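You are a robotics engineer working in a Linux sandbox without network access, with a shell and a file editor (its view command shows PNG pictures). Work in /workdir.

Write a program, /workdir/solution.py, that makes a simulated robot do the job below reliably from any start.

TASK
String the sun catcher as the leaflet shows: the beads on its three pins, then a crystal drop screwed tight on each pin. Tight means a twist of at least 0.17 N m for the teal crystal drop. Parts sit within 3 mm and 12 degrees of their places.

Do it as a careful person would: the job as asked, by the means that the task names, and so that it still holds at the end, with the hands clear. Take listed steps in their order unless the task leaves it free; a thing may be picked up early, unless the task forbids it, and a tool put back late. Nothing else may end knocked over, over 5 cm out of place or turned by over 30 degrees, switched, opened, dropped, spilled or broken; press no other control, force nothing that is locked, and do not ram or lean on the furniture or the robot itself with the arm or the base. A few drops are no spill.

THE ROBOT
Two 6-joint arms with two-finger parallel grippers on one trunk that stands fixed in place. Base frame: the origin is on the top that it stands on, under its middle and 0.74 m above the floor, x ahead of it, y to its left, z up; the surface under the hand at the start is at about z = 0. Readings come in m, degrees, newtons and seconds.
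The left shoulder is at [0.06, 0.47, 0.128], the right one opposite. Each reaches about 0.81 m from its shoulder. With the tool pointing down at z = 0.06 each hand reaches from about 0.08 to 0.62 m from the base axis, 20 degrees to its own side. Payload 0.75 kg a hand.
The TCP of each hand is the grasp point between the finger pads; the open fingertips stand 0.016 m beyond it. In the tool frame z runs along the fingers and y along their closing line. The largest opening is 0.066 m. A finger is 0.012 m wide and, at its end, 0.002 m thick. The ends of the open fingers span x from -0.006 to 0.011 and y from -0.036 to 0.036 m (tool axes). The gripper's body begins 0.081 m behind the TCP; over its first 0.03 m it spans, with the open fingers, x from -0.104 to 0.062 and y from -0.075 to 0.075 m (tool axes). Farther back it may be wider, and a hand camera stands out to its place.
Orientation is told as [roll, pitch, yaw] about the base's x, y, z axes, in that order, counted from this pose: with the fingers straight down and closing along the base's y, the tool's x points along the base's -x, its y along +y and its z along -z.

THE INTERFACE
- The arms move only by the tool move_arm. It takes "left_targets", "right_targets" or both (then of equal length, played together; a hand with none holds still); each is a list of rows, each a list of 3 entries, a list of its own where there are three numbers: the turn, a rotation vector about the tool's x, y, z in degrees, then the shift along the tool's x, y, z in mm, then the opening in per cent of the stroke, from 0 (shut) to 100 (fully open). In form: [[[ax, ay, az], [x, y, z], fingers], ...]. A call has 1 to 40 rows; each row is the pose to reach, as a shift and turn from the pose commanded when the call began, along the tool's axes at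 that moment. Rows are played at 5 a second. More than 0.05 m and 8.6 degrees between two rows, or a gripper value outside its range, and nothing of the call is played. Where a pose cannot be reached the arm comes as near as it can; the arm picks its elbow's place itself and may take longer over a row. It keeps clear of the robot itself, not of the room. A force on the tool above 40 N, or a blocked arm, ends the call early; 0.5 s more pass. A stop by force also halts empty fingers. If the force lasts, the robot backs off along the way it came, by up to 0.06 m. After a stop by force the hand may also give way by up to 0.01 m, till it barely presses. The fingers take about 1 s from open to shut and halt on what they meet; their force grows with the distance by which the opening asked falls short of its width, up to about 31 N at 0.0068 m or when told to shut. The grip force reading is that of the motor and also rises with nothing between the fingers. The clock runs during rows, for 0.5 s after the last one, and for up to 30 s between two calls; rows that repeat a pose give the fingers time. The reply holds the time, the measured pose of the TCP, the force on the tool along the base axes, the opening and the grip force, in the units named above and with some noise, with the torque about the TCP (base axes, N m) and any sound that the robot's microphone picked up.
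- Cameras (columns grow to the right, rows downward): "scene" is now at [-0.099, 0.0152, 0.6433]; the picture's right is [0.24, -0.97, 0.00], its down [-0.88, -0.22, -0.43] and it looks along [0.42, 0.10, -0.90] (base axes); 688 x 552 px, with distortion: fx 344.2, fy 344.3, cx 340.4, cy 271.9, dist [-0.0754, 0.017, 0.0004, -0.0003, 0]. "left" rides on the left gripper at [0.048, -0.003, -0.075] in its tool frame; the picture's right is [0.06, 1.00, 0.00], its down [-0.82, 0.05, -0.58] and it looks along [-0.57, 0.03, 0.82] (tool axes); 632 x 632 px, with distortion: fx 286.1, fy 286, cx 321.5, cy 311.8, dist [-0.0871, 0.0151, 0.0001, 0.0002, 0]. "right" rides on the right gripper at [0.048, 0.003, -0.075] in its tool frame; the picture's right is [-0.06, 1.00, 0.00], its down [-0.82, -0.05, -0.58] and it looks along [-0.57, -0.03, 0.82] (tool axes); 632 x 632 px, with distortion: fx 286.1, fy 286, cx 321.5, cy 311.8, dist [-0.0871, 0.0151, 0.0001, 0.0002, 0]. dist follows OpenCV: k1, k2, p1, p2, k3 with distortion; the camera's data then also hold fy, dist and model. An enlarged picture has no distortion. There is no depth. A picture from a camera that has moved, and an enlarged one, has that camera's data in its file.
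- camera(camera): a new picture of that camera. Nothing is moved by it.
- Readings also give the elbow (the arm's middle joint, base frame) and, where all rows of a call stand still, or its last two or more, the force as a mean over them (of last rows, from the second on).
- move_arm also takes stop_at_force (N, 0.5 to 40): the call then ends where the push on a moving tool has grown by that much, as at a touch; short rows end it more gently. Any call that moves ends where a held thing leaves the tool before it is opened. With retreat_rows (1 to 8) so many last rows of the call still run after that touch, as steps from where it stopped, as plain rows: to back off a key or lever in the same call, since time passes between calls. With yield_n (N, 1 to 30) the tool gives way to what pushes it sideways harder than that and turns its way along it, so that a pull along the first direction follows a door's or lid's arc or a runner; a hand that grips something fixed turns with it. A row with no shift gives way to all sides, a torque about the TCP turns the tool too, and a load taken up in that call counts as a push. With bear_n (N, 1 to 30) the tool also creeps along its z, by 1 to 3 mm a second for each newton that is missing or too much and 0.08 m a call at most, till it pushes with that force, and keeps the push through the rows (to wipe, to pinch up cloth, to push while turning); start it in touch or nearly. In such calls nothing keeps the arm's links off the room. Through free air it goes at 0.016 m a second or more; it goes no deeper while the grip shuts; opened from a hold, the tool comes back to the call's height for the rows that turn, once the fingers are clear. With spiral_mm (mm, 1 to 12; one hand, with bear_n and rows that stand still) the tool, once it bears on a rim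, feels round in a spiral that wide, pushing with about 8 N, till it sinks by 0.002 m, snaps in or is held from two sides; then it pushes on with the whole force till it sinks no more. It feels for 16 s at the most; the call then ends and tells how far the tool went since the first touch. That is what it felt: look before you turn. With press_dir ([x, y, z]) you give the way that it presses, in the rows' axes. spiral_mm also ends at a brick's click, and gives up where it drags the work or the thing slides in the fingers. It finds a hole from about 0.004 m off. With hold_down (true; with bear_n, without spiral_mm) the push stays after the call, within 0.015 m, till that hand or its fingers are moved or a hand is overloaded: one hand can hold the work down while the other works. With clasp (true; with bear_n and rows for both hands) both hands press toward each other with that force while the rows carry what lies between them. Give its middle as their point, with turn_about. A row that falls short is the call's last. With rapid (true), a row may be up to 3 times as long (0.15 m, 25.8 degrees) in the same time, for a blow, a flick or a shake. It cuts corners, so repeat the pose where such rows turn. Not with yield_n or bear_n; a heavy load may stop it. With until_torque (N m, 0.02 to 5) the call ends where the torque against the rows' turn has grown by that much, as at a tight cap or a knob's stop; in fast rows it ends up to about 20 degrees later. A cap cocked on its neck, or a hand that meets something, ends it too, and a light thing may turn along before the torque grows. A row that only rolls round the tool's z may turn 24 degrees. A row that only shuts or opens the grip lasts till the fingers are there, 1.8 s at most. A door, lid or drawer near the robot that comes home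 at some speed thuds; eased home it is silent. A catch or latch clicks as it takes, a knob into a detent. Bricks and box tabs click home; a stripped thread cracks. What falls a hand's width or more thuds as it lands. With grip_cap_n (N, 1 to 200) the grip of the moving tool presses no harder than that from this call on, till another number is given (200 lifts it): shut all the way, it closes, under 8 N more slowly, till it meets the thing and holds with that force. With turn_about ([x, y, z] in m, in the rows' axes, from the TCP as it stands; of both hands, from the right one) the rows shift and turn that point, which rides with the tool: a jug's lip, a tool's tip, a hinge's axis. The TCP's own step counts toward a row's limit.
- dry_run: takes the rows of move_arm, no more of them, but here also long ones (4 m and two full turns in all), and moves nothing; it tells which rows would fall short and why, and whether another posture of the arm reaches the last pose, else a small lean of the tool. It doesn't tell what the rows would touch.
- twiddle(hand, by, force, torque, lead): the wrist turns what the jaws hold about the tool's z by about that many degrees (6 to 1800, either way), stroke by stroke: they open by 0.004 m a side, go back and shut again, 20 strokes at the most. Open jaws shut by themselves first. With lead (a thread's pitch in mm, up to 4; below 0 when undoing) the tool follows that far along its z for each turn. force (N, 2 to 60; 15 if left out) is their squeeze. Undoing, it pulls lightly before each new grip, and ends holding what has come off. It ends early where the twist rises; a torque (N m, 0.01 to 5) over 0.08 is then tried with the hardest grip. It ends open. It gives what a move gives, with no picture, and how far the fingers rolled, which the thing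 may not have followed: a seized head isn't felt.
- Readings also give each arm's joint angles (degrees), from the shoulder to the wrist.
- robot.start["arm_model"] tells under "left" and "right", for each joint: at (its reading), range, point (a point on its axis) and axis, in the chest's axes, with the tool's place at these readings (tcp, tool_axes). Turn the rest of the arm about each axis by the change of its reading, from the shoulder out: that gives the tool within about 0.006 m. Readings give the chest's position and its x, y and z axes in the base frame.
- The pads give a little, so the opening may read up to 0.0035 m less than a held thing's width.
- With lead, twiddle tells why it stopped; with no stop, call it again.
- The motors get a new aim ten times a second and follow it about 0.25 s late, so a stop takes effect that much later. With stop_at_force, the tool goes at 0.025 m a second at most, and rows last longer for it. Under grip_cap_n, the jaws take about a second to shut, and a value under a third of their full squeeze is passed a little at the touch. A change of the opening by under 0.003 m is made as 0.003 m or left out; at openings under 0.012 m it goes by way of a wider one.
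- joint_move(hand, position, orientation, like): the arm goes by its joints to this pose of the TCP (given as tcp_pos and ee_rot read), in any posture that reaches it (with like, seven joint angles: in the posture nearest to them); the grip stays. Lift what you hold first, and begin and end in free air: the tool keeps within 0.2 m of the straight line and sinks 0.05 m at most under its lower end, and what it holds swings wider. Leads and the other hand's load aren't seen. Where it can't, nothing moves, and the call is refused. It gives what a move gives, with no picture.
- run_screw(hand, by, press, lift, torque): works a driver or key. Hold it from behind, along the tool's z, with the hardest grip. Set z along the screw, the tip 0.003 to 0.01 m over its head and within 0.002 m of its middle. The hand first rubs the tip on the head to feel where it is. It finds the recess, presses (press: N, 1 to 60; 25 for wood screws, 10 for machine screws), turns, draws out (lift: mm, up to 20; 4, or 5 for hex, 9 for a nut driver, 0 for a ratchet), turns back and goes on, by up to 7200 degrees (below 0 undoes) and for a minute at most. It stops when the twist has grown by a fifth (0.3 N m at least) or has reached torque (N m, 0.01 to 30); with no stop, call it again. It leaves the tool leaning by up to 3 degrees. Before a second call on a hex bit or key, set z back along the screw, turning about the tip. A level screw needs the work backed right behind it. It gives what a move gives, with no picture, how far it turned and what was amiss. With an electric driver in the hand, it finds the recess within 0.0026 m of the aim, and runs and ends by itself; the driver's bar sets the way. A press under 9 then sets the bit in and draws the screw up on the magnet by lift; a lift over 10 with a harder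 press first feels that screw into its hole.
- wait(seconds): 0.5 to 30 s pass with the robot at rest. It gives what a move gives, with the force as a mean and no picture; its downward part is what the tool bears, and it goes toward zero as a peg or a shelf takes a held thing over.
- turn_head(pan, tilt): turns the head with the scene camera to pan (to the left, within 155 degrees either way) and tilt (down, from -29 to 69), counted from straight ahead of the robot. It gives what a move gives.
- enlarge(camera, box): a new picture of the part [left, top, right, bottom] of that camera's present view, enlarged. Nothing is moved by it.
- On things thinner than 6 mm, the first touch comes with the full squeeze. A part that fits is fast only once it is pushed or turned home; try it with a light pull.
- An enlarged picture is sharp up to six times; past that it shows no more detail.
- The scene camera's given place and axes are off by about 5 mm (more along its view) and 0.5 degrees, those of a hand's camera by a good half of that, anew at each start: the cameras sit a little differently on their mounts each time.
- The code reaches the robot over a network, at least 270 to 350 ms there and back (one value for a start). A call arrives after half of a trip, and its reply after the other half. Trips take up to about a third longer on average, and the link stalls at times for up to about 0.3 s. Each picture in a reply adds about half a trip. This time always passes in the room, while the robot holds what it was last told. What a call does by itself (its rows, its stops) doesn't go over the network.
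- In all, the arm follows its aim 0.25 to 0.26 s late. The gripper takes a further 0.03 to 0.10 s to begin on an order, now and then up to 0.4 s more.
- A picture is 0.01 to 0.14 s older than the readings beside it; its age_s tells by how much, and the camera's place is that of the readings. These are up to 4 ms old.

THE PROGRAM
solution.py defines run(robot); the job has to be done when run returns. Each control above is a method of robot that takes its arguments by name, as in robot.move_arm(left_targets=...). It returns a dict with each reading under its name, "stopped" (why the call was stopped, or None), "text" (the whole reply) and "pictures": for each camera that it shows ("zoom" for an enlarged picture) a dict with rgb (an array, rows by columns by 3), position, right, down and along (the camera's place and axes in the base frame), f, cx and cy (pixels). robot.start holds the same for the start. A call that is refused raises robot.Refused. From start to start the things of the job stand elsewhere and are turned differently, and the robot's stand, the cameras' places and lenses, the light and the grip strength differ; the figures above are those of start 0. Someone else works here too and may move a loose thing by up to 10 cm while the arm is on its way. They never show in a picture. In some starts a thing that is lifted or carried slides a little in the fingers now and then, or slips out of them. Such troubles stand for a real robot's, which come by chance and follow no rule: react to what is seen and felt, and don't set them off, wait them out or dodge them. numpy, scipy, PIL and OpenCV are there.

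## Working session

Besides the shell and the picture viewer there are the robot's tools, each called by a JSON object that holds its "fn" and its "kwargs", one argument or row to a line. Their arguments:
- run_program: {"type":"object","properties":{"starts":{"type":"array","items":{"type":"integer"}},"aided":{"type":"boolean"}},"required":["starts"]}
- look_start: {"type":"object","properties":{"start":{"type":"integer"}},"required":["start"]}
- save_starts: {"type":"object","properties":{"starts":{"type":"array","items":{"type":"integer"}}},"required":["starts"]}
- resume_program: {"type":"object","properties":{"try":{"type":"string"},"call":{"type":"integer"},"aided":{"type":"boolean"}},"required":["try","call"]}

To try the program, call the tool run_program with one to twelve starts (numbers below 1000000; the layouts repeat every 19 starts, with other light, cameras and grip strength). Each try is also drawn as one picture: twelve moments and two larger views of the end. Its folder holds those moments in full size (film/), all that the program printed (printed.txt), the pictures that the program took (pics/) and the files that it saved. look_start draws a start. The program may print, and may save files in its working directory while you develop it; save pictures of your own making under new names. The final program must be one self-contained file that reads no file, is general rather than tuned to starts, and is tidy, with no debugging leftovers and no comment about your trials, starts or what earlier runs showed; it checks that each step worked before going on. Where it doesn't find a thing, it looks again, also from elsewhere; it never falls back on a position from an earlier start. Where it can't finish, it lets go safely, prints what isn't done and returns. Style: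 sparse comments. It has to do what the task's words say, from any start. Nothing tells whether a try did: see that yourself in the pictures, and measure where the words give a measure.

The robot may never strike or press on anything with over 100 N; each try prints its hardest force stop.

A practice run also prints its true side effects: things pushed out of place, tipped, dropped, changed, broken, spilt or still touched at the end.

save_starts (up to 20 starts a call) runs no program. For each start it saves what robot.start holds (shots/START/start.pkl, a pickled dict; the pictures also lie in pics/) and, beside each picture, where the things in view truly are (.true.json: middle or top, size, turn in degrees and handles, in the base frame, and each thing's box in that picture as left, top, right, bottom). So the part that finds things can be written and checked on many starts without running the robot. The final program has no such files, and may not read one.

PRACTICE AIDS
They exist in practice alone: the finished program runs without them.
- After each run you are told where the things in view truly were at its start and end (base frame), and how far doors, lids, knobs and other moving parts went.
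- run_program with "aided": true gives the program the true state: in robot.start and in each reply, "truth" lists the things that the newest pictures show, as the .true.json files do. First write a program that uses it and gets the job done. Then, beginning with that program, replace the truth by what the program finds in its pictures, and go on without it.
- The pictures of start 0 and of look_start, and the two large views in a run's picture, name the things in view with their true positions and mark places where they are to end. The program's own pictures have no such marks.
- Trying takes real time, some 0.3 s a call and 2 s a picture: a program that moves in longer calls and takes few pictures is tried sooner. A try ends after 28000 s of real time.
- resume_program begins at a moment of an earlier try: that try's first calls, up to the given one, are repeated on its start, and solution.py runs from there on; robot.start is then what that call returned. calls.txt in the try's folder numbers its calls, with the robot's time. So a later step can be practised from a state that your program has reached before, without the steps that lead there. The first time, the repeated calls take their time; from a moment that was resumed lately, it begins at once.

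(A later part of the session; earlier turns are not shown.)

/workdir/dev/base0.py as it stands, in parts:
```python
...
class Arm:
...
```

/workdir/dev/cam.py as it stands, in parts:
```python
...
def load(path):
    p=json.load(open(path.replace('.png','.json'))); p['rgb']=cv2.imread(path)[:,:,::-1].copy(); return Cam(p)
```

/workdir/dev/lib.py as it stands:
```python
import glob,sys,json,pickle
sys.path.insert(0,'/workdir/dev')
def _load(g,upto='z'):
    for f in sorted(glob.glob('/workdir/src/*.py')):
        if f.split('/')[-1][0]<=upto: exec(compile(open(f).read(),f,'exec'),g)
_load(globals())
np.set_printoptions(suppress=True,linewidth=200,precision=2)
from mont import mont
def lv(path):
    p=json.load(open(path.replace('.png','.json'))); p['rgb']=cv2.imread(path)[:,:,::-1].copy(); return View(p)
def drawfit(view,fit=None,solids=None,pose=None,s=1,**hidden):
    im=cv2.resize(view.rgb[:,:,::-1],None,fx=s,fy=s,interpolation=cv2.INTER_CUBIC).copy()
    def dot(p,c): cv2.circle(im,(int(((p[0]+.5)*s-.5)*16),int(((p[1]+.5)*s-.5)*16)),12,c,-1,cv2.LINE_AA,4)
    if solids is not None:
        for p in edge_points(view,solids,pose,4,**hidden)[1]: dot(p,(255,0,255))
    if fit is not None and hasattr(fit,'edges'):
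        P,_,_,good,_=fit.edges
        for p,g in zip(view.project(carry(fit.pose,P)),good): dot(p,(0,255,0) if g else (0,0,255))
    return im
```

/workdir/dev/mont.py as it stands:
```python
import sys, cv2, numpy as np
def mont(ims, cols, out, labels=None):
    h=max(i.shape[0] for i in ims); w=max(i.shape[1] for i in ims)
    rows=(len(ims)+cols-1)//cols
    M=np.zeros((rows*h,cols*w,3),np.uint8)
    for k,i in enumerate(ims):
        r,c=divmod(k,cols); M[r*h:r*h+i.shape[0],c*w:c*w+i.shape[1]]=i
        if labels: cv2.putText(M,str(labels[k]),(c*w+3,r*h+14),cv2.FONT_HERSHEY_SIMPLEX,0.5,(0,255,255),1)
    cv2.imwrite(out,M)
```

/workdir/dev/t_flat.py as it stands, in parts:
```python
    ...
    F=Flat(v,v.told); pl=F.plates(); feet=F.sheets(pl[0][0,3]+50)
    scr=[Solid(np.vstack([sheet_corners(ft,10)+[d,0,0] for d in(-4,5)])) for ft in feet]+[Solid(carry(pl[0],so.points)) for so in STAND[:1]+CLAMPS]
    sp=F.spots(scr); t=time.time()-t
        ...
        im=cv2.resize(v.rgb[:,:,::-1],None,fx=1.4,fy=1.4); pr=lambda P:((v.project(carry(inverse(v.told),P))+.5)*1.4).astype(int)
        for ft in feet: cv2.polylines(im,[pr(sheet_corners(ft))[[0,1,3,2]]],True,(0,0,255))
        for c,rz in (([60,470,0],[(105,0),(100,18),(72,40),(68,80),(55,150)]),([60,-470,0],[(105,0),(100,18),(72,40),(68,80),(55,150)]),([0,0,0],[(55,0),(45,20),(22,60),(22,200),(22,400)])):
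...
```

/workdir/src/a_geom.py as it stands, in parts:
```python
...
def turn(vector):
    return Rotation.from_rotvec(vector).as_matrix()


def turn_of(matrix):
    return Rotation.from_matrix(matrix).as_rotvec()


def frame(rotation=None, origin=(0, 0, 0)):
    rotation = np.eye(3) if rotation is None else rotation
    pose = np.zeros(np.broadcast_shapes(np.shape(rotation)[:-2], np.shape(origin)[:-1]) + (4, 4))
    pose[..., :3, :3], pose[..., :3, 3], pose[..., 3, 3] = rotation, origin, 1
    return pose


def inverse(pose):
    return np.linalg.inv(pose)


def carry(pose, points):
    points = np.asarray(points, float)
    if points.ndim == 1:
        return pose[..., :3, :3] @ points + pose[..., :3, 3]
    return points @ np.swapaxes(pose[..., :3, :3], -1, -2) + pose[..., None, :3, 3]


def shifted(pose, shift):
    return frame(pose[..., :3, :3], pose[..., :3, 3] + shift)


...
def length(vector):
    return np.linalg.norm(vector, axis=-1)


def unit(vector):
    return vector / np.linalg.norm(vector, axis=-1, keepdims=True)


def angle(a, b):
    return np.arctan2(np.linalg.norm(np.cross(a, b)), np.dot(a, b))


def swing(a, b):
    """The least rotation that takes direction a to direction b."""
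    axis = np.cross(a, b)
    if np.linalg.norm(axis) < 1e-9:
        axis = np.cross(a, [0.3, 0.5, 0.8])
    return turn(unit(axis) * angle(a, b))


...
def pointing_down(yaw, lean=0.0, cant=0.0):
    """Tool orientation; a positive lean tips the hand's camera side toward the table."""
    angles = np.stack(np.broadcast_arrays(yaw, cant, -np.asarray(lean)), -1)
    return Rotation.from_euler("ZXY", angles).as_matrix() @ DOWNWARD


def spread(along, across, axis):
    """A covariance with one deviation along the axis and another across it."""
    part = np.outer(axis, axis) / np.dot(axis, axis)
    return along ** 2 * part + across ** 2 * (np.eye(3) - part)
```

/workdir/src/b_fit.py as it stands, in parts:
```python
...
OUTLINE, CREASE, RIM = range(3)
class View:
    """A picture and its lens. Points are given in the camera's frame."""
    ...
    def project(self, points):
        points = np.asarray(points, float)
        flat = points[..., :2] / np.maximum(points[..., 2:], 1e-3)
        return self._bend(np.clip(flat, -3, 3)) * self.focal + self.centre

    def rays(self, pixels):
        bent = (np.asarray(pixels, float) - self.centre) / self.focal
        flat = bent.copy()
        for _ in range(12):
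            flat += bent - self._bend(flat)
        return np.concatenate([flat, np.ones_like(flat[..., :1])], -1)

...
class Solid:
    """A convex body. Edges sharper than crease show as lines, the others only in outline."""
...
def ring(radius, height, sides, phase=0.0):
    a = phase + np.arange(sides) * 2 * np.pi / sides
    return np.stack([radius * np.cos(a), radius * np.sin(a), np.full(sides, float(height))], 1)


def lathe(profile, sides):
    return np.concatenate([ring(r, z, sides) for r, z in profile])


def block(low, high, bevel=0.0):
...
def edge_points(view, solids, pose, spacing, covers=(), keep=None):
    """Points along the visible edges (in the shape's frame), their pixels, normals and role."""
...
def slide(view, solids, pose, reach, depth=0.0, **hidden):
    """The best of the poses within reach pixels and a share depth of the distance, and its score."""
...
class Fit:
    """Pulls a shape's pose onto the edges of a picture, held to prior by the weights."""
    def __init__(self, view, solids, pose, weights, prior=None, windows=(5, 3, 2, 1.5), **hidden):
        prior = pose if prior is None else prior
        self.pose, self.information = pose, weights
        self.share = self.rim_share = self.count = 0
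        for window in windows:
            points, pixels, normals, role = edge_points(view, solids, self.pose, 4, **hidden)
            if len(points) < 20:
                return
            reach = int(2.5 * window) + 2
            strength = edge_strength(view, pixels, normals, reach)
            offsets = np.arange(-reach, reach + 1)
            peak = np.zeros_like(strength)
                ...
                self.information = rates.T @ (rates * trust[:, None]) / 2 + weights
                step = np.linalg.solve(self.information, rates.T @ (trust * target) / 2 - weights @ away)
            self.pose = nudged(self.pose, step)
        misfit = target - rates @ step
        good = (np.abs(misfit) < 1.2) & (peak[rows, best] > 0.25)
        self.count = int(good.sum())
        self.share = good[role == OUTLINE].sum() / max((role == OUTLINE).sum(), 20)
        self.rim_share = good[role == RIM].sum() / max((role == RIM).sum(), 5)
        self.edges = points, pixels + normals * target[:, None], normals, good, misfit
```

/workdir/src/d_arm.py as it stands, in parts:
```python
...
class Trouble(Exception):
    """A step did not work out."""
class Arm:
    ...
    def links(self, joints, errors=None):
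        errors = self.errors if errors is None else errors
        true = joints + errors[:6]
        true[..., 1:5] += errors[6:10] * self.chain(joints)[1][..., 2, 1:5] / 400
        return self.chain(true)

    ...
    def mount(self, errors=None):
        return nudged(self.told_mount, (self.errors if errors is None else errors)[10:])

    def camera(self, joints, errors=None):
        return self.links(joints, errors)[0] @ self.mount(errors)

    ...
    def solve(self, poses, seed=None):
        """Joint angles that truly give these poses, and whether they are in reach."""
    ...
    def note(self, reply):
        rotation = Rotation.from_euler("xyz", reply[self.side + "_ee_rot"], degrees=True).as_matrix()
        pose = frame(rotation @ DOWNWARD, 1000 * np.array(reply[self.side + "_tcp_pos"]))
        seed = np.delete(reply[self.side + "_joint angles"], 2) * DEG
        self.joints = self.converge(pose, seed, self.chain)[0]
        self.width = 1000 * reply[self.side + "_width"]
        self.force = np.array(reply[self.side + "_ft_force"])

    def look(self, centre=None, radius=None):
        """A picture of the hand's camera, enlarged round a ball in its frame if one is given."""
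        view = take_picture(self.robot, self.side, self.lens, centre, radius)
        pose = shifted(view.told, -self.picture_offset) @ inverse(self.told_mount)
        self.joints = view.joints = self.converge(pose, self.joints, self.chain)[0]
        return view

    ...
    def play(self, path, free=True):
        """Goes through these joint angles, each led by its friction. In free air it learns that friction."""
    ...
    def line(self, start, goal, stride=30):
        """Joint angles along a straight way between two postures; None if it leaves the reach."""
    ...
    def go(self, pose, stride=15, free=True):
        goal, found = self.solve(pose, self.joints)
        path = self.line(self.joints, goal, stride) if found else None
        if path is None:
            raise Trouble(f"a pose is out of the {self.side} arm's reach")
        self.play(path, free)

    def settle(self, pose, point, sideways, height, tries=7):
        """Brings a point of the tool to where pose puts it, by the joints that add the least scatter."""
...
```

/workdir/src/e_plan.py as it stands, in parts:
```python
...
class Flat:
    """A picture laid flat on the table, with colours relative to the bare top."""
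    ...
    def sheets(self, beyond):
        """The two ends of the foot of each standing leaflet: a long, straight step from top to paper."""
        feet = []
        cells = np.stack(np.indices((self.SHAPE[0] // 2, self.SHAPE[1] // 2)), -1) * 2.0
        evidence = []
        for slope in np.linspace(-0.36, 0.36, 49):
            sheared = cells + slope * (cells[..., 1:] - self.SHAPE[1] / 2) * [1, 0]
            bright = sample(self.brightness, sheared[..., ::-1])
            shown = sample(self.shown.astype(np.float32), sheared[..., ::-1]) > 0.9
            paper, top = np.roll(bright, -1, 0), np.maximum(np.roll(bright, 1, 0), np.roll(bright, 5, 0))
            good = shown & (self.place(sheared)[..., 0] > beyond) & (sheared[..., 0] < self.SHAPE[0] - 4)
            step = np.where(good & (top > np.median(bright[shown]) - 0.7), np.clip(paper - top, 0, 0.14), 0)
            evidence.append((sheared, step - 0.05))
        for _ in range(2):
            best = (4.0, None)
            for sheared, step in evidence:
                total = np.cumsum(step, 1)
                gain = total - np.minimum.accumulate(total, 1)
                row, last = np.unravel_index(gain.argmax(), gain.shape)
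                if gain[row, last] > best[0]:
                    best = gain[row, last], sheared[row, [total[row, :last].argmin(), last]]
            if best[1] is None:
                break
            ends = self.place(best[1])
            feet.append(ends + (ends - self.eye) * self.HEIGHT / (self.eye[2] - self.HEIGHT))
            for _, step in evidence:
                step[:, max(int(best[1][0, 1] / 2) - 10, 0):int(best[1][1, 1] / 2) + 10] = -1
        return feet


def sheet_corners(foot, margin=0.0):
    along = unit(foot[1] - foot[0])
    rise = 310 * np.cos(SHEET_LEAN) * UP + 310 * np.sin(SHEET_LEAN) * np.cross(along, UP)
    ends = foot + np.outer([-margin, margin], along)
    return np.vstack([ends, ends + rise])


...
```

View /workdir/view/a.png

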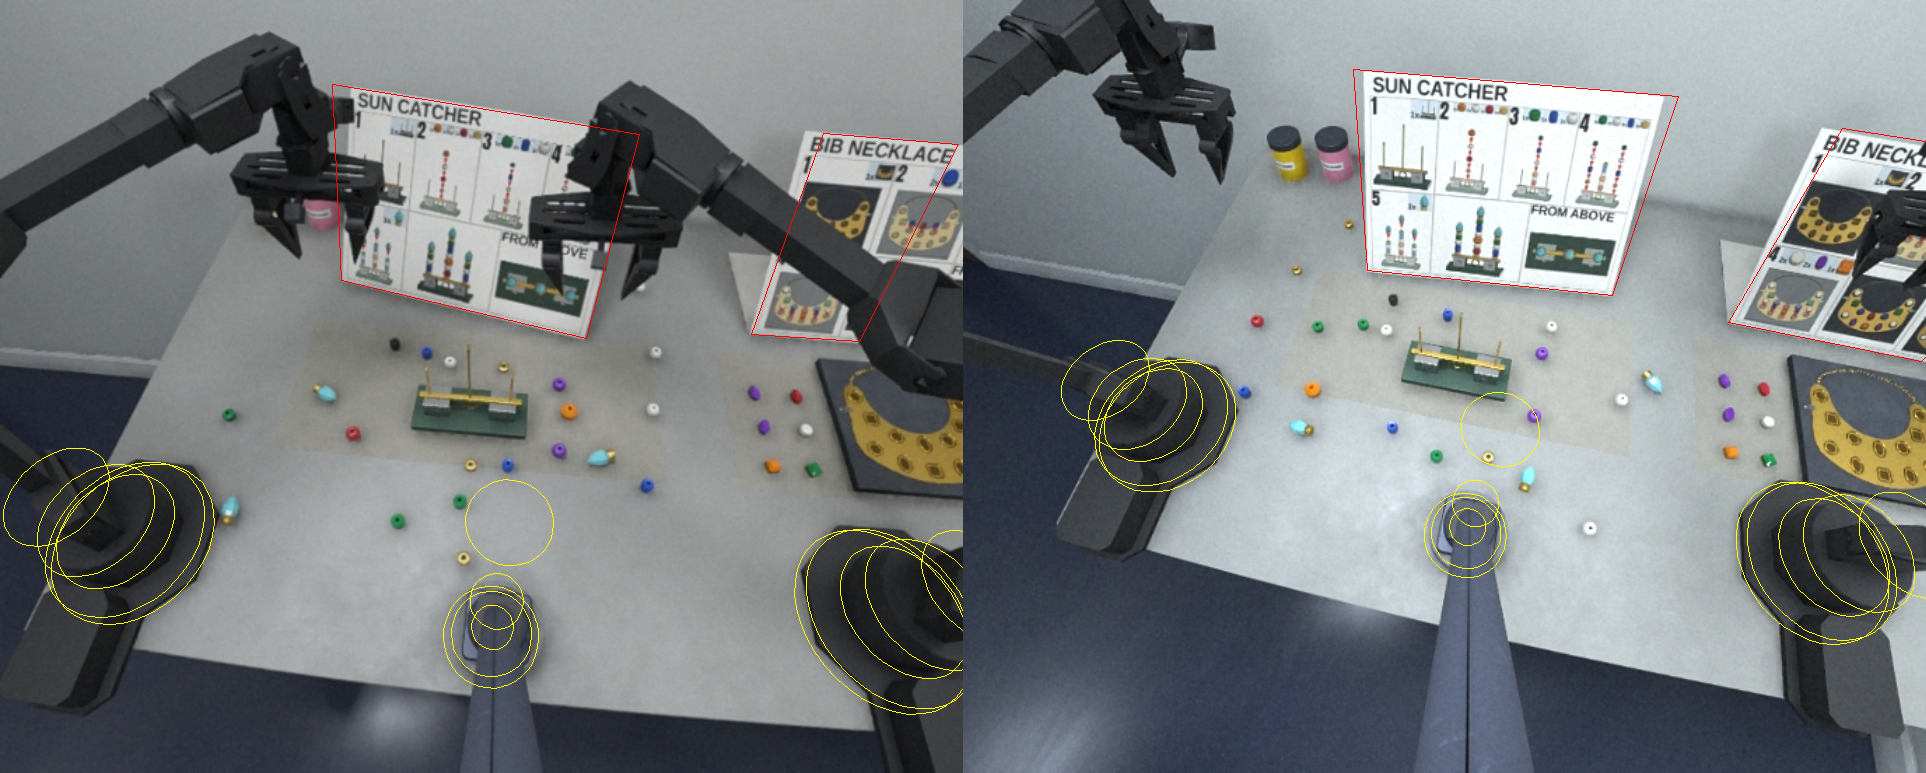

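```bash
cd /workdir; cat > dev/t2.py <<'E'
from lib import *
v=lv(glob.glob('shots/16/pics/*scene.png')[0]); C=v.told; print(C[:3,3])
P=lambda x,y:((x-963+.5)/1.4-.5,(y+.5)/1.4-.5)
ray=lambda x,y:C[:3,:3]@v.rays(P(x,y))
for (a,b) in (((1443,530),(1494,530)),((1430,650),(1513,650)),((1415,770),(1531,770))):
    r1,r2=unit(ray(*a)),unit(ray(*b)); m=unit(r1+r2); h=angle(r1,r2)/2
    for R in(20,25,28): print(R,C[:3,3]+m*R/np.sin(h),end='  ')
    print()
f=[C[:3,3]-ray(*p)*C[2,3]/ray(*p)[2] for p in((1368,270),(1611,295))]; print(f,length(f[0]-f[1])); n=unit(f[0]-f[1])
for p,q in zip(((1363,70),(1664,96)),f):
    r=ray(*p); X=C[:3,3]+r*((q-C[:3,3])@n)/(r@n); print(X-q,length(X-q),np.degrees(angle(X-q,UP)))
r1,r2=ray(1363,70),ray(1664,96); w=np.linalg.lstsq(np.c_[r1,-r2],f[0]-f[1],rcond=None)[0]; X=C[:3,3]+r1*w[0]; print(X-f[0],length(X-f[0]),np.degrees(angle(X-f[0],UP)))
for p in((1288,176),(1335,176)): print('jar',C[:3,3]-ray(*p)*C[2,3]/ray(*p)[2])
E
python3 dev/t2.py
```

```text
[-97.4  13.5 644.4]
20 [-37.05   3.41 266.99]  25 [-21.96   0.89 172.64]  28 [-12.91  -0.63 116.03]  
20 [-112.4    -5.38  389.63]  25 [-116.16  -10.1   325.93]  28 [-118.41  -12.93  287.72]  
20 [-146.11   -8.7   446.7 ]  25 [-158.29  -14.25  397.28]  28 [-165.6   -17.59  367.62]  
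[array([403.21, 250.74,   0.  ]), array([ 440.16, -173.37,    0.  ])] 425.71089972352297
[141.57  12.34 269.07] 304.2869952611839 27.839922963250263
[150.07  13.08 263.26] 303.31586471930297 29.778069037795806
[146.29  14.17 266.31] 304.17251355157987 28.893572209015336
jar [606.8 481.    0. ]
jar [624.78 385.85   0.  ]
```

```bash
cd /workdir; python3 - <<'E'
s=open('src/e_plan.py').read()
s=s.replace("""            step = np.where(good & (top > np.median(bright[shown]) - 0.7), np.clip(paper - top, 0, 0.14), 0)
            evidence.append((sheared, step - 0.05))
""","""            good &= np.minimum(paper, top) > np.median(bright[shown]) - 0.7
            evidence.append((sheared, np.where(good, np.clip(3 * (paper - top) - 0.17, -0.17, 0.1), -0.05)))
""")
s=s[:s.index("\n\ndef sheet_corners")]
open('src/e_plan.py','w').write(s)
E
cat > src/f_room.py <<'E'

# ---------------------------------------------------------------- keeping clear

def balls_along(start, end, radius, spacing):
    points = np.linspace(start, end, int(length(np.subtract(end, start)) / spacing) + 2)
    return np.c_[points, np.full(len(points), radius)]


class Thing:
    """Something loose on the table. Its pose is known once a hand has had a close look."""

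    def __init__(self, name, place, pose=None):
        self.name, self.place, self.pose = name, place, pose
        self.doubts = 0


class Room:
    """The stand, the loose things and all else that the hands keep clear of."""

    SHEET_RISE = (140, 265)

    def __init__(self):
        self.stand, self.feet, self.things = None, [], []
        self.strung = [[], [], []]

    def seat(self, pin, kind, below=None):
        """Where a part ends up on a pin, in the stand's frame."""
        below = self.strung[pin] if below is None else below
        return frame(None, [*TIPS[pin, :2], BAR_TOP + sum(2 * other.half for other in below) + kind.half])

    def seated(self):
        return [(kind, self.seat(pin, kind, string[:n])) for pin, string in enumerate(self.strung)
                for n, kind in enumerate(string)]

    def sheet(self, foot, margin=0):
        along = unit(foot[1] - foot[0])
        ends = foot + np.outer([-margin, margin], along)
        return np.vstack([ends, ends + self.SHEET_RISE[0] * np.cross(along, UP) + self.SHEET_RISE[1] * UP])

    def screens(self):
        """Bodies whose colours are not to be taken for loose things."""
        bodies = [np.vstack([self.sheet(foot, 8) + [x, 0, 0] for x in (-4, 20)]) for foot in self.feet]
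        bodies += [lathe([(58, 0), (30, 170)], 12), block([-200, -32, 100], [10, 32, 170]),
                   np.vstack([ring(32, 170, 8), ring(32, 480, 8) - [170, 0, 0]])]
        bodies += [lathe([(104, 0), (104, 20), (65, 150)], 12) + [60, y, 0] for y in (-470, 470)]
        fixtures = [block([-37, -82, 0], [37, 82, 13]), block([-18, -73, 0], [18, 73, 45])]
        fixtures += [carry(seat, kind.points * 1.3) for kind, seat in self.seated()]
        return [Solid(points) for points in bodies + [carry(self.stand, points) for points in fixtures]]

    def balls(self, spared=None, pin=None):
        """Obstacles as rows of x, y, z and radius, without a thing or a pin that is to be touched."""
        balls = [balls_along([0, 0, 0], [0, 0, 140], 38, 20), balls_along([0, 0, 140], [-170, 0, 480], 38, 25),
                 np.c_[ring(42, 0, 12), np.full(12, 20)]]
        for y in (-470, 470):
            balls += [balls_along([60, y, 30], [60, y, 130], 72, 25),
                      np.c_[ring(88, 6, 36) + [60, y, 0], np.full(36, 16)]]
        for foot in self.feet:
            a, b, c, d = self.sheet(foot)
            balls += [balls_along(a + t * (c - a), b + t * (d - b), 13, 26) for t in np.linspace(0, 1, 12)]
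        if self.stand is not None:
            own = [balls_along([x, -74, 6], [x, 74, 6], 8, 10) for x in (-29, 29)]
            own += [balls_along([-29, y, 6], [29, y, 6], 8, 10) for y in (-74, 74)]
            own += [balls_along([x, -61, 31], [x, 61, 31], 12, 12) for x in (-8, 8)]
            own += [balls_along(tip * [1, 1, 0], tip, 4, 5) for n, tip in enumerate(TIPS) if n != pin]
            own += [[[*seat[:3, 3], kind.bulk + 1]] for kind, seat in self.seated()
                    if pin is None or seat[1, 3] != TIPS[pin, 1]]
            own = np.vstack(own)
            balls.append(np.c_[carry(self.stand, own[:, :3]), own[:, 3]])
        balls += [[[*thing.place, 22 if thing.name == "teal" else 13]] for thing in self.things if thing is not spared]
        return np.vstack(balls)


def clearance(arm, joints, opening, balls, load=None):
    """For each posture, the gap that hand, forearm and load (a ball in the tool's frame) keep."""
    tool, _, pivots = arm.links(joints)
    near = length(balls[:, :3] - tool[:, None, :3, 3]).min(0) < 480
    balls = balls[near]
    local = carry(inverse(tool), balls[:, :3]).astype(np.float32)
    beside = local.copy()
    beside[..., 1] = np.abs(local[..., 1]) - opening / 2
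    gaps = (beside @ FINGER_PLANES[:, :3].T + FINGER_PLANES[:, 3]).max(-1)
    for low, high in HAND_BOXES.astype(np.float32):
        gaps = np.minimum(gaps, length(np.maximum(np.maximum(low - local, local - high), 0)))
    forearm, offsets = (pivots[:, 4] - pivots[:, 2])[:, None], balls[:, :3] - pivots[:, None, 2]
    share = np.clip((offsets * forearm).sum(-1) / (forearm ** 2).sum(-1), 0, 1)
    gaps = np.minimum(gaps, length(offsets - share[..., None] * forearm) - 40)
    if load is not None:
        gaps = np.minimum(gaps, length(local - load[:3]) - load[3])
    corners = np.vstack([block(low, high) for low, high in HAND_BOXES])
    return np.minimum((gaps - balls[:, 3]).min(1), carry(tool, corners)[..., 2].min(1) - 5)


def find_way(arm, goal, balls, load=None):
    """Joint angles that lead to the goal clear of everything, or None."""
    ends = np.array([arm.joints, goal])
    poses = arm.tool(ends)
    at_ends = clearance(arm, ends, arm.opening, balls, load)

    def lifted(end, height):
        place = poses[end, :3, 3]
        inward = unit((arm.shoulder - place) * [1, 1, 0])
        tries = shifted(poses[end], np.outer([0, 25, 50, 80, 120], inward) + UP * max(height - place[2], 0))
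        joints, found = arm.solve(tries, np.tile(ends[end], (5, 1)))
        return joints[found][:1]

    def hub(place):
        joints, found = arm.solve(frame(pointing_down(np.arange(12) * 30 * DEG), np.multiply(place, [1, arm.sign, 1])))
        return joints[found][np.argsort(np.abs(joints[found, 5] - ends[:, 5].mean()))[:1]]

    routes = [[]] + [[lifted(0, z), lifted(1, z)] for z in (110, 160, 215, 250)]
    routes += [[lifted(0, z), hub([x, y, z]), lifted(1, z)]
               for z in (130, 220) for x, y in ((170, 230), (170, 90), (260, 300))]
    best = (-np.inf, None)
    for route in routes:
        stops = np.vstack([ends[0], *route, ends[1]])
        legs = [arm.line(a, b, 12) for a, b in zip(stops, stops[1:]) if np.abs(a - b).max() > 1e-4]
        if not legs or any(leg is None for leg in legs):
            continue
        path = np.vstack(legs)
        tools = arm.tool(path)
        away = length(tools[:, None, :3, 3] - poses[:, :3, 3])
        wanted = np.minimum(12, (at_ends - 2 + 0.2 * away).min(1))
        spare = (clearance(arm, path, arm.opening, balls, load) - wanted).min()
        spare = min(spare, (tools[:, 2, 3] - np.minimum(60, poses[:, 2, 3].min() - 2)).min())
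        if spare > best[0]:
            best = spare, np.vstack([arm.line(a, b) for a, b in zip(stops, stops[1:]) if np.abs(a - b).max() > 1e-4])
        if spare >= 0:
            break
    return best[1] if best[0] > -6 else None
E
cat > src/g_sight.py <<'E'

# ---------------------------------------------------------------- close looks and calibration

def finger_covers(arm):
    back = inverse(arm.mount())
    return [(Solid((FINGER + [0, arm.width / 2, 0]) * [1, side, 1]), back, 0.7) for side in (-1, 1)]


def stand_covers(room, pose):
    covers = [(clamp, pose, 1.0) for clamp in CLAMPS]
    return covers + [(solid, pose @ seat, 1.5) for kind, seat in room.seated() for solid in kind.solids]


def fit_stand(view, room, pose, shift, tilt, covers=()):
    """Fits the stand, expected at pose in the camera's frame within shift (mm) and tilt."""
    weights = np.diag(1 / np.repeat([shift, tilt], 3) ** 2)
    pixels = shift * view.focal[0] / pose[2, 3]
    start, _ = slide(view, STAND, pose, 2 * pixels + 3, shift / pose[2, 3], covers=[*covers, *stand_covers(room, pose)])
    fit = None
    for windows in ((9, 7, 5, 4), (4, 3, 2, 1.5)):
        fit = Fit(view, STAND, start, weights, pose, windows, covers=[*covers, *stand_covers(room, start)])
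        start = fit.pose
    return fit if fit.share > 0.45 and fit.count > 80 else None


def fit_part(view, kind, poses, shift, tilt, covers=()):
    """The best fit of a part from among these starting poses in the camera's frame."""
    starts = []
    for pose in poses:
        reach = shift * view.focal[0] / pose[2, 3]
        start, score = slide(view, kind.solids, pose, reach, min(shift / pose[2, 3], 0.04), covers=covers)
        starts.append((score, start, pose))
    fits = []
    for _, start, pose in sorted(starts, key=lambda entry: -entry[0])[:4]:
        spin = np.pi / kind.facets if kind.facets else 1e-3
        doubt = block_diag(shift ** 2 * np.eye(3), spread(spin, tilt, pose[:3, 2]))
        fits.append(Fit(view, kind.solids, start, np.linalg.inv(doubt), pose, (8, 6, 4, 3, 2, 1.5), covers=covers))
    return max(fits, key=lambda fit: fit.merit)


def spun(kind, pose):
    """The pose at some turns about the hole, enough to meet a faceted part's."""
    angles = np.arange(3) * 2 * np.pi / (3 * kind.facets) if kind.facets else [0]
    return [pose @ frame(turn(UP * a)) for a in angles]


class Calibration:
    """Works out the arms' and cameras' errors and the stand's place from all that was seen."""

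    def __init__(self, arms, room):
        self.arms, self.room = arms, room
        self.head_errors, self.head = np.zeros(6), None
        self.stands = {arm: [] for arm in arms}
        self.heights = {arm: [] for arm in arms}
        self.seats = {arm: None for arm in arms}

    @staticmethod
    def weighed(fit):
        doubt = 4 * np.linalg.inv(fit.information) + np.diag(np.repeat([0.6, 0.15 * DEG], 3) ** 2)
        return fit.pose, np.linalg.cholesky(np.linalg.inv(doubt)).T

    def head_camera(self, told, errors=None):
        errors = self.head_errors if errors is None else errors
        return told @ frame(turn(errors[3:]), errors[:3])

    def misfits(self, values):
        stand = frame(turn(UP * values[2]), [*values[:2], 0])
        misfits = [values[3:9] / np.r_[5, 5, 9, np.full(3, 0.6 * DEG)]]
        if self.head is not None:
            told, pose, weights = self.head
            misfits.append(weights @ gap(pose, inverse(self.head_camera(told, values[3:9])) @ stand))
        for arm, errors in zip(self.arms, values[9:].reshape(2, -1)):
            misfits.append(errors / Arm.DOUBT)
            if self.stands[arm]:
                joints, poses, weights = map(np.array, zip(*self.stands[arm]))
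                misfits.append((weights @ gap(poses, inverse(arm.camera(joints, errors)) @ stand)[..., None]).ravel())
            if self.heights[arm]:
                joints, poses, heights = map(np.array, zip(*self.heights[arm]))
                misfits.append(((arm.camera(joints, errors) @ poses)[:, 2, 3] - heights) / 1.5)
            if self.seats[arm] is not None:
                place, seat = self.seats[arm]
                misfits.append((carry(arm.mount(errors), seat) - place) / 0.2)
        return np.concatenate(misfits)

    def update(self):
        stand = self.room.stand
        values = np.r_[stand[:2, 3], turn_of(stand[:3, :3])[2], self.head_errors, *(arm.errors for arm in self.arms)]
        scale = np.r_[5, 5, DEG, np.repeat([5, DEG], 3), Arm.DOUBT, Arm.DOUBT]
        values = least_squares(self.misfits, values, x_scale=scale, loss="soft_l1", f_scale=2.5, ftol=1e-4).x
        self.room.stand = frame(turn(UP * values[2]), [*values[:2], 0])
        self.head_errors = values[3:9]
        for arm, errors in zip(self.arms, values[9:].reshape(2, -1)):
            arm.errors = errors
E
python3 - <<'E'
s=open('/workdir/src/b_fit.py').read()
s=s.replace("self.share = self.rim_share = self.count = 0","self.share = self.rim_share = self.count = self.merit = 0")
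s=s.replace("        self.edges = points,","        self.merit = self.share + 0.5 * self.rim_share + 0.5 * good[role == CREASE].sum() / max((role == CREASE).sum(), 20)\n        self.edges = points,").replace("normals, good, misfit\n","normals, good, misfit  #D\n")
open('/workdir/src/b_fit.py','w').write(s)
E
sed -i 's/sheet_corners(ft,10)/Room().sheet(ft,10)/; s/sheet_corners(ft)/Room().sheet(ft)/' dev/t_flat.py; python3 dev/t_flat.py | cut -c1-95
```

```text
0 0.8s 2 [240. 115.] [[436, -91, 436, 336], [426, -665, 426, -319]] err 8 teal 3 MISS [] EXTRA 
1 0.6s 2 [236. 106.] [[418, -50, 463, 371], [428, -708, 428, -331]] err 6 teal 3 MISS [] EXTRA 
2 0.6s 2 [292.  57.] [[448, -113, 537, 311], [492, -572, 489, -387]] err 9 teal 3 MISS [('white
3 0.7s 1 [281.  59.] [[502, -177, 502, 245], [464, -605, 464, -374]] err 4 teal 3 MISS [] EXTRA
4 0.6s 1 [295.  62.] [[550, -184, 461, 240], [489, -691, 489, -382]] err 11 teal 3 MISS [] EXTR
5 0.6s 2 [288. 168.] [[467, 17, 518, 437], [486, -673, 480, -258]] err 9 teal 3 MISS [] EXTRA [
6 0.7s 2 [292.  61.] [[432, -169, 438, 260], [484, -708, 484, -377]] err 8 teal 3 MISS [] EXTRA
7 0.7s 1 [292.  62.] [[530, -177, 460, 250], [489, -673, 489, -379]] err 9 teal 3 MISS [] EXTRA
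8 0.6s 1 [296.  68.] [[477, -121, 490, 311], [646, -584, 646, -453]] err 13 teal 3 MISS [('whit
9 0.6s 1 [288.  71.] [[489, -91, 521, 341], [481, -491, 479, -367]] err 11 teal 3 MISS [] EXTRA
10 0.7s 2 [284.  64.] [[529, -141, 472, 280], [474, -686, 474, -369]] err 4 teal 3 MISS [] EXTR
11 0.7s 2 [236.  61.] [[438, -177, 482, 245], [433, -708, 428, -372]] err 4 teal 3 MISS [] EXTR
12 0.7s 1 [284.  69.] [[478, -179, 498, 245], [469, -708, 469, -367]] err 9 teal 3 MISS [] EXTR
13 0.6s 1 [289.  66.] [[483, -195, 464, 232]] err 7 teal 3 MISS [] EXTRA [('red', [664, 382]), 
14 0.6s 2 [298.  69.] [[471, -169, 471, 265], [493, -508, 491, -372]] err 14 teal 3 MISS [('blu
15 0.6s 1 [282. 116.] [[480, -149, 487, 278], [476, -506, 473, -321]] err 6 teal 3 MISS [] EXTR
16 0.7s 2 [237.  61.] [[440, -174, 401, 252], [424, -708, 429, -374]] err 4 teal 3 MISS [] EXTR
17 0.7s 1 [292.  65.] [[500, -207, 506, 217], [479, -615, 479, -369]] err 9 teal 3 MISS [] EXTR
18 0.6s 2 [291. 159.] [[482, -23, 495, 404], [666, -660, 659, -508]] err 7 teal 3 MISS [] EXTRA
```

```bash
cd /workdir; cat > src/h_job.py <<'E'

# ---------------------------------------------------------------- the job

def grid(*axes):
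    return [axis.ravel() for axis in np.meshgrid(*axes)]


def grip_poses(kind, centre, rotations, opening):
    """Tool poses with the part's middle between the fingertips, and which of them stay off the table."""
    ends = np.vstack([(FINGER[:4] + [-1, opening / 2, 0]) * [1, side, 1] for side in (-1, 1)])
    lowest = centre[2] + (rotations[:, 2] @ ends.T).min(1)
    depth = np.maximum(8 if kind is DROP else 10.5, (2 - lowest) / -rotations[:, 2, 2])
    grip = np.c_[np.ones_like(depth), 0 * depth, depth]
    return frame(rotations, centre - (rotations @ grip[..., None])[..., 0]), depth < 14.5


def tilt_of(pose):
    return angle(pose[:3, 2], UP)


def upright_tools(held, yaws):
    """Tool orientations that bring the held part's hole upright."""
    return turn(np.outer(yaws, UP)) @ swing(DOWNWARD @ held[:3, 2], UP) @ DOWNWARD


class Job:
    LOOK_HEIGHT = 36.0

    def __init__(self, robot):
        self.robot, self.room = robot, Room()
        self.left, self.right = self.arms = Arm(robot, "left"), Arm(robot, "right")
        self.calibration = Calibration(self.arms, self.room)
        self.head_lens = View(robot.start["pictures"]["scene"])
        self.parked = set()

    # -- getting about

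    def park(self, arm):
        if arm not in self.parked:
            goal, _ = arm.solve(frame(DOWNWARD, [250, 480 * arm.sign, 230]))
            self.follow(arm, goal, self.room.balls())
            self.parked.add(arm)

    def follow(self, arm, goal, balls, load=None):
        path = find_way(arm, goal, balls, load)
        if path is None:
            raise Trouble(f"the {arm.side} arm has no clear way")
        arm.play(path)

    def travel(self, arm, goal, load=None):
        self.park(self.right if arm is self.left else self.left)
        self.parked.discard(arm)
        self.follow(arm, goal, self.room.balls(), load)

    def rate(self, arm, poses, opening, balls, load=None):
        """Joint angles for the poses, and a cost that is infinite where one is out of reach or not clear."""
        joints, found = arm.solve(poses)
        cost = np.full(len(poses), np.inf)
        for some in np.array_split(np.flatnonzero(found), found.sum() // 200 + 1):
            if len(some):
                spare = clearance(arm, joints[some], opening, balls, load)
                cost[some] = np.where(spare > 0, (np.maximum(12 - spare, 0) / 6) ** 2, np.inf)
        return joints, cost + np.maximum(np.abs(joints[:, 5]) - 150 * DEG, 0) / (10 * DEG)

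    # -- looking

    def survey(self):
        """Maps the table from the head's camera."""
        for arm in self.arms:
            self.park(arm)
        view = take_picture(self.robot, "scene", self.head_lens)
        self.overview = view
        if self.room.stand is None:
            self.find_stand(view)
        self.read_overview()

    def read_overview(self):
        flat = Flat(self.overview, self.calibration.head_camera(self.overview.told))
        self.room.feet = flat.sheets(self.room.stand[0, 3] + 50)
        self.room.things = [Thing(name, place) for name, place in flat.spots(self.room.screens())
                            if -20 < place[0] < 590 and -480 < place[1] < 560]
        log("map", self.room.stand[:2, 3], [f[:, :2].ravel() for f in self.room.feet], [(t.name, *t.place[:2].astype(int).tolist()) for t in self.room.things])  #D

    def find_stand(self, overview):
        for guess in Flat(overview, overview.told).plates():
            guess = shifted(guess, 0.04 * (overview.told[:3, 3] - guess[:3, 3]) * [0.3, 0.3, 0])
            view = take_picture(self.robot, "scene", self.head_lens, carry(inverse(overview.told) @ guess, 60 * UP), 110)
            fit = fit_stand(view, self.room, inverse(view.told) @ guess, 10, 1.5 * DEG)
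            show("head", view, fit, STAND, inverse(view.told) @ guess)  #D
            if fit:
                self.room.stand = guess
                self.calibration.head = (view.told, *Calibration.weighed(fit))
                self.calibration.update()
                return
        raise Trouble("the stand is not in sight")

    def sight_stand(self, arm, shift, tilt, covers=()):
        """The stand's pose as the arm sees it now; the look also goes into the calibration."""
        view = arm.look(carry(inverse(arm.camera(arm.joints)) @ self.room.stand, 70 * UP), 90 + 2 * shift)
        guess = inverse(arm.camera(view.joints)) @ self.room.stand
        fit = fit_stand(view, self.room, guess, shift, tilt, [*covers, *finger_covers(arm)])
        show("stand", view, fit, STAND, guess)  #D
        if not fit:
            return None
        self.calibration.stands[arm].append((view.joints, *Calibration.weighed(fit)))
        self.calibration.update()
        return arm.camera(view.joints) @ fit.pose

    def glimpse_stand(self, arm):
        """A rough first calibration from the outline of the stand's plate."""
        view = arm.look()
        camera = arm.camera(view.joints)
        plates = [pose for pose in Flat(view, camera).plates() if length((pose - self.room.stand)[:3, 3]) < 90]
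        if plates:
            pose = inverse(camera) @ plates[0]
            doubt = block_diag(spread(40, 4, pose[:3, 3]), spread(1.5 * DEG, 20 * DEG, pose[:3, 2]))
            self.calibration.stands[arm] = [(view.joints, pose, np.linalg.cholesky(np.linalg.inv(doubt)).T)]
            self.calibration.update()
        return bool(plates)

    def calibrate(self, arm):
        """Looks at the stand from postures as unlike as may be."""
        yaw, lean, cant, away = grid(np.arange(12) * 30 * DEG, np.array([-20, 0, 25]) * DEG,
                                     np.array([-25, 0, 25]) * DEG, [185, 260])
        rotations = pointing_down(yaw, lean, cant)
        poses = frame(rotations, carry(self.room.stand, 50 * UP) - rotations[:, :, 2] * away[:, None])
        joints, cost = self.rate(arm, poses, arm.opening, self.room.balls() + [0, 0, 0, 12])
        joints = joints[cost < 1][np.argsort((away / 100 + np.abs(lean) + np.abs(cant) + np.abs(joints[:, 5]) / 5)[cost < 1])]
        visited, seen = [], 0
        while seen < (6 if arm is self.left else 4) and len(visited) < min(12, len(joints)):
            apart = [length((joints - other) * [1, 1, 1, 1, 1, 0.4]) for other in visited]
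            visited.append(joints[np.min(apart, axis=0).argmax() if apart else 0])
            self.travel(arm, visited[-1])
            if seen or self.glimpse_stand(arm):
                seen += self.sight_stand(arm, *((6, 2 * DEG) if seen < 3 else (3, 0.8 * DEG))) is not None
                if seen == 1:
                    del self.calibration.stands[arm][:-1]
            log("cal", arm.side, seen, arm.errors[:10] / DEG, arm.errors[10:13], arm.errors[13:] / DEG, self.room.stand[:2, 3])  #D
        if seen < 3:
            raise Trouble(f"the {arm.side} hand's camera does not make out the stand")

    def sight_part(self, arm, kind, guesses, shift, tilt, covers=()):
        """Fits a part in an enlarged picture. The guesses are poses in the camera's frame."""
        view = arm.look(guesses[0][:3, 3], kind.bulk + shift)
        fit = fit_part(view, kind, guesses, shift, tilt, [*covers, *finger_covers(arm)])
        show(kind.name, view, fit, kind.solids, guesses[0])  #D
        return view, fit

    def inspect(self, arm, thing):
        """Finds a thing again under the hand and measures how it lies. False if it is not there."""
        kind, view = KINDS[thing.name], arm.look()
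        camera = arm.camera(view.joints)
        spots = Flat(view, camera).spots(self.room.screens())
        places = sorted((place for name, place in spots if name == thing.name), key=lambda place: length(place - thing.place))
        log("inspect", thing.name, thing.place, places[:1])  #D
        if not places or length(places[0] - thing.place) > 25:
            self.room.things.remove(thing)
            return False
        standing = thing.pose is not None and tilt_of(thing.pose) < 12 * DEG or thing.pose is None and kind is not DROP
        height = kind.half if standing else kind.width / 2
        centre = places[0] + (camera[:3, 3] - places[0]) * (height - places[0][2]) / (camera[2, 3] - places[0][2])
        if thing.pose is not None:
            guesses = spun(kind, frame(thing.pose[:3, :3], centre))
        elif standing:
            guesses = spun(kind, frame(None, centre))
        else:
            lying = turn(np.outer(np.arange(24) * 15 * DEG, UP)) @ turn([0, np.pi / 2, 0]) @ turn(UP * np.pi / 8)
            guesses = frame(lying, centre - 3 * lying[:, :, 2])
        view, fit = self.sight_part(arm, kind, [inverse(camera) @ pose for pose in guesses], 5, (3 if standing else 8) * DEG)
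        if fit.share < 0.5:
            raise Trouble(f"a {thing.name} part is not made out")
        self.calibration.heights[arm].append((view.joints, fit.pose, height))
        self.calibration.update()
        thing.pose = arm.camera(view.joints) @ fit.pose
        thing.place = thing.pose[:3, 3]
        log(" at", thing.place, "tilt", tilt_of(thing.pose) / DEG)  #D
        return True

    def sight_held(self, arm, kind, held):
        """The held part's pose in the tool's frame."""
        guess = inverse(arm.mount()) @ held
        view, fit = self.sight_part(arm, kind, spun(kind, guess), 4, 6 * DEG)
        if fit.share < 0.5:
            raise Trouble(f"the {kind.name} part is not made out in the hand")
        held = arm.mount() @ fit.pose
        log(" held", held[:3, 3], np.degrees(held[:2, 2]), "width", arm.width)  #D
        return held

    # -- picking up and putting down

    def grasps(self, arm, thing, pose, rotations):
        """Grasp poses for a part lying at pose, the postures to look at it from, and their costs."""
        kind = KINDS[thing.name]
        opening, balls = kind.width + 16, self.room.balls(thing)
        poses, clear = grip_poses(kind, pose[:3, 3], rotations, opening)
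        _, cost = self.rate(arm, poses, opening, balls)
        looks, more = self.rate(arm, shifted(poses, self.LOOK_HEIGHT * UP), opening, balls)
        turning = np.abs(looks[:, 5] - arm.joints[5]) / (120 * DEG)
        return poses, looks, np.where(clear, cost + more / 2 + turning, np.inf)

    def plain_grasps(self, arm, thing, pose):
        kind = KINDS[thing.name]
        heading = np.arctan2(pose[1, 0], pose[0, 0]) + (np.pi / kind.facets if kind.facets else 0)
        count = kind.facets or 24
        yaw, lean = grid(heading + np.arange(count) * 2 * np.pi / count, np.array([-24, -12, 0, 12, 24, 36]) * DEG)
        poses, looks, cost = self.grasps(arm, thing, pose, pointing_down(yaw, lean))
        return poses, looks, cost + np.abs(lean) / (10 * DEG) + (lean < 0)

    def take(self, arm, thing, pose):
        kind = KINDS[thing.name]
        point = carry(inverse(pose), thing.place)
        arm.go(shifted(pose, 5 * UP))
        ok = arm.settle(shifted(pose, 4 * UP), point, 1.2, 2.5, 4)
        ok = arm.settle(pose, point, 1.2, 0.8, 4)
        held = inverse(arm.tool()) @ thing.pose
        log(" take", ok, held[:3, 3], "t", arm.time)  #D
        arm.grip(0)
        self.room.things.remove(thing)
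        held[1, 3] = 0
        log(" width", arm.width, arm.tool()[:3, 3] - pose[:3, 3])  #D
        arm.go(shifted(pose, self.LOOK_HEIGHT * UP))
        if abs(arm.width - kind.width + 1) > 4:
            raise Trouble(f"the {kind.name} part is not in the hand")
        return self.sight_held(arm, kind, held)

    def fetch(self, kind):
        arm = self.left
        things = [thing for thing in self.room.things if thing.name == kind.name]
        thing = min(things, key=lambda thing: length(thing.place - arm.shoulder))
        arm.opening = kind.width + 16
        fresh = False
        for _ in range(4):
            pose = frame(None, thing.place) if thing.pose is None else thing.pose
            poses, looks, cost = self.plain_grasps(arm, thing, pose)
            best = cost.argmin()
            log("plan", kind.name, cost[best], looks[best] / DEG)  #D
            off = gap(arm.tool(looks[best]), arm.tool())
            if fresh and length(off[:3]) < 12 and length(off[3:]) < 25 * DEG:
                return self.take(arm, thing, poses[best])
            self.travel(arm, looks[best])
            fresh = self.inspect(arm, thing)

    # -- stringing

    def over_pin(self, kind, held, rotation, tip, height):
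        return frame(rotation, tip + height * UP - rotation @ carry(held, -kind.half * UP))

    def string(self, pin, kind, held):
        arm, tip = self.left, carry(self.room.stand, TIPS[pin])
        yaws = np.arange(-18, 18) * 10 * DEG
        rotations = upright_tools(held, yaws)
        balls = self.room.balls(pin=pin)
        joints, cost = self.rate(arm, self.over_pin(kind, held, rotations, tip, 16), arm.width, balls)
        cost += self.rate(arm, self.over_pin(kind, held, rotations, tip, -22), kind.width + 12, balls)[1]
        cost += np.abs(yaws - np.array([-55, -65, 65])[pin] * DEG) / (30 * DEG)
        yaw = yaws[cost.argmin()]
        log("string", pin, yaw / DEG, cost.min())  #D
        self.travel(arm, joints[cost.argmin()], np.r_[held[:3, 3], kind.bulk])
        for height in (8, 3):
            held = self.sight_held(arm, kind, held)
            stand = self.sight_stand(arm, 2, 0.5 * DEG, [(solid, inverse(arm.mount()) @ held, 1) for solid in kind.solids])
            tip, mouth = carry(stand, TIPS[pin]), carry(held, -kind.half * UP)
            log(" tip", tip, tip - carry(self.room.stand, TIPS[pin]), "mouth off", carry(arm.tool(), mouth) - tip)  #D
            rotation = upright_tools(held, [yaw])[0]
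            ok = arm.settle(self.over_pin(kind, held, rotation, tip, height), mouth, 0.5, 1.5)
            log(" settled", ok, carry(arm.tool(), mouth) - tip, "t", arm.time, arm.force)  #D
        lever = arm.links(arm.joints)[1][2, 1]
        drop = (carry(arm.tool(), mouth) - tip)[2] + 7
        arm.play(arm.joints + np.outer(np.linspace(0, 1, 5)[1:], np.eye(6)[1]) * -drop / lever, free=False)
        log(" stroke", carry(arm.tool(), mouth) - tip, arm.force)  #D
        held = self.sight_held(arm, kind, held)
        log(" now", carry(arm.tool() @ held, -kind.half * UP) - tip)  #D
        seat = carry(stand, self.room.seat(pin, kind)[:3, 3])
        depth = min(50 if pin == 0 else 22, tip[2] - seat[2] + kind.half - 3)
        arm.go(self.over_pin(kind, held, rotation, tip, -depth), 6, free=False)
        log(" low", carry(arm.tool(), mouth) - tip, arm.force)  #D
        held = self.sight_held(arm, kind, held)
        arm.grip(kind.width + 12)
        log(arm.text.split("\n")[-3:])  #D
        arm.go(self.over_pin(kind, held, rotation, tip, 16))
        view, fit = self.sight_part(arm, kind, spun(kind, inverse(arm.camera(arm.joints)) @ frame(None, seat)), 3, 4 * DEG)
        log(" seat", (arm.camera(view.joints) @ fit.pose)[:3, 3] - seat)  #D
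        self.room.strung[pin].append(kind)
E
sed -i 's/^        self.force = np.array(reply\[self.side + "_ft_force"\])/&\n        self.time, self.text = reply["time_s"], reply["text"]  #D/' src/d_arm.py
cat > dev/debug.py <<'E'

import pickle,time as _time
np.set_printoptions(suppress=True,linewidth=250,precision=1)
_N=[0]; _FITS=[]
def log(*a): print(*[round(float(x),2) if isinstance(x,(float,np.floating)) else x for x in a])
def show(tag,view,fit,solids,guess):
    _N[0]+=1; im=view.rgb[:,:,::-1].copy()
    def dot(p,c): cv2.circle(im,(int(p[0]*16),int(p[1]*16)),14,c,-1,cv2.LINE_AA,4)
    if fit is not None and hasattr(fit,'edges'):
        P,_,_,good,_=fit.edges
        for p,g in list(zip(view.project(carry(fit.pose,P)),good))[::2]: dot(p,(0,255,0) if g else (0,0,255))
        g=gap(fit.pose,guess); txt='%d %s sh %.2f rim %.2f m %.2f n %d'%(_N[0],tag,fit.share,fit.rim_share,fit.merit,fit.count); print('  #',txt,g[:3],g[3:]/DEG)
    else:
        for p in edge_points(view,solids,guess,8)[1]: dot(p,(255,0,255))
        txt='%d %s none'%(_N[0],tag); print('  #',txt)
    cv2.putText(im,txt,(4,24),0,0.8,(0,255,255),2); cv2.imwrite('fit%03d.jpg'%_N[0],im)
    _FITS.append(dict(n=_N[0],tag=tag,pic=_NP[0],guess=guess,pose=None if fit is None else fit.pose,joints=getattr(view,'joints',None),widths=[a.width for a in _JOB[0].arms],errors=[a.errors.copy() for a in _JOB[0].arms],strung=[[k.name for k in s] for s in _JOB[0].room.strung]))
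_NP=[0]; _tp=take_picture
def take_picture(*a,**k):
    _NP[0]+=1; return _tp(*a,**k)
_JOB=[None]; _ji=Job.__init__
def _init(s,robot): _JOB[0]=s; _ji(s,robot)
Job.__init__=_init
_run=run
def run(robot):
    try: _run(robot)
    except Exception:
        import traceback; print(traceback.format_exc()[-1500:])
    j=_JOB[0]; pickle.dump(dict(fits=_FITS,stand=j.room.stand,errors=[a.errors for a in j.arms],head=j.calibration.head_errors),open('log.pkl','wb')); print('\n'*3+'.'*2500)
E
cat > dev/build.sh <<'E'
#!/bin/bash
# build.sh [experiment.py] : debug build;  build.sh final : clean build
cd /workdir
if [ "$1" = final ]; then cat src/*.py | grep -v '#D$' > solution.py; else (cat src/*.py; [ -n "$1" ] && cat "$1"; cat dev/debug.py) > solution.py; fi
python3 -m py_compile solution.py; wc -l solution.py
E
chmod +x dev/build.sh
cat > dev/exp4.py <<'E'

def run(robot):
    job=Job(robot)
    robot.turn_head(pan=5,tilt=60)
    job.survey()
    job.calibrate(job.left); job.read_overview()
    a=job.left
    for w in (66,40):
        a.grip(w); v=a.look(carry(inverse(a.mount()),[0,0,12]),w/2+3); show('finger',v,None,[],np.eye(4)) if 0 else None
    for kind in (GOLD,RED,WHITE,ORANGE):
        job.string(0,kind,job.fetch(kind))
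E
dev/build.sh dev/exp4.py
```

```text
1225 solution.py
```

{"fn": "run_program", "kwargs": {
  "starts": [1],
  "aided": true
}}

```text
start 1: the program ran to its end; ended at 99 s after 36 calls; force stops 0; side effects: none; picture: runs/007_start1/film.png
truly, at the start (base frame, m): gold spacer bead middle [0.134, 0.33, 0.005], turned 146.0 degrees; blue barrel bead middle [0.245, 0.445, 0.01], turned -98.0 degrees; white pearl bead middle [0.35, 0.069, 0.008], turned 117.0 degrees; green faceted bead middle [0.343, 0.362, 0.008], turned 62.0 degrees; gold spacer bead middle [0.085, -0.049, 0.005], turned 123.0 degrees; red round bead middle [0.047, 0.119, 0.009], turned -114.0 degrees; white pearl bead middle [0.21, -0.077, 0.008], turned 59.0 degrees; orange faceted bead middle [0.2, 0.227, 0.01], turned -168.0 degrees; white pearl bead middle [0.331, 0.197, 0.008], turned -52.0 degrees; blue barrel bead middle [0.24, -0.141, 0.01], turned 47.0 degrees; green faceted bead middle [0.286, -0.104, 0.008], turned -169.0 degrees; gold spacer bead middle [0.241, -0.031, 0.005], turned -81.0 degrees; blue barrel bead middle [0.384, 0.145, 0.01], turned -99.0 degrees; white pearl bead middle [0.305, 0.097, 0.008], turned -89.0 degrees; green faceted bead middle [0.225, 0.267, 0.008], turned 73.0 degrees; teal crystal drop middle [0.154, -0.145, 0.01], turned 22.0 degrees
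truly, at the end (base frame, m): gold spacer bead middle [0.134, 0.33, 0.005], turned 146.0 degrees; white pearl bead middle [0.35, 0.069, 0.008], turned 117.0 degrees; green faceted bead middle [0.343, 0.362, 0.008], turned 62.0 degrees; gold spacer bead middle [0.085, -0.049, 0.005], turned 123.0 degrees; red round bead middle [0.047, 0.119, 0.009], turned -114.0 degrees; white pearl bead middle [0.21, -0.077, 0.008], turned 59.0 degrees; orange faceted bead middle [0.2, 0.227, 0.01], turned -168.0 degrees; white pearl bead middle [0.331, 0.197, 0.008], turned -52.0 degrees; blue barrel bead middle [0.24, -0.141, 0.01], turned 47.0 degrees; green faceted bead middle [0.286, -0.104, 0.008], turned -169.0 degrees; gold spacer bead middle [0.241, -0.031, 0.005], turned -81.0 degrees; blue barrel bead middle [0.384, 0.145, 0.01], turned -99.0 degrees; white pearl bead middle [0.305, 0.097, 0.008], turned -89.0 degrees; green faceted bead middle [0.225, 0.267, 0.008], turned 73.0 degrees; teal crystal drop middle [0.154, -0.145, 0.01], turned 22.0 degrees; teal crystal drop middle [0.282, 0.36, 0.01], turned 0.0 degrees
...............................................................................................................................................................................................................................................................................................................................................................................................................................................................................................................................................................................................................................................................................................................................................................................................................................................................................................................................................................................................................................................................................................................................................................................................................................................................................................................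....................................................................................................................................................................................................................................................................................................................................................................................................................................................................................................................................................................................................................................................................................................................................................................................................................................................................................................................................................................................................................................................................................................................................................................................................................................................................................
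```

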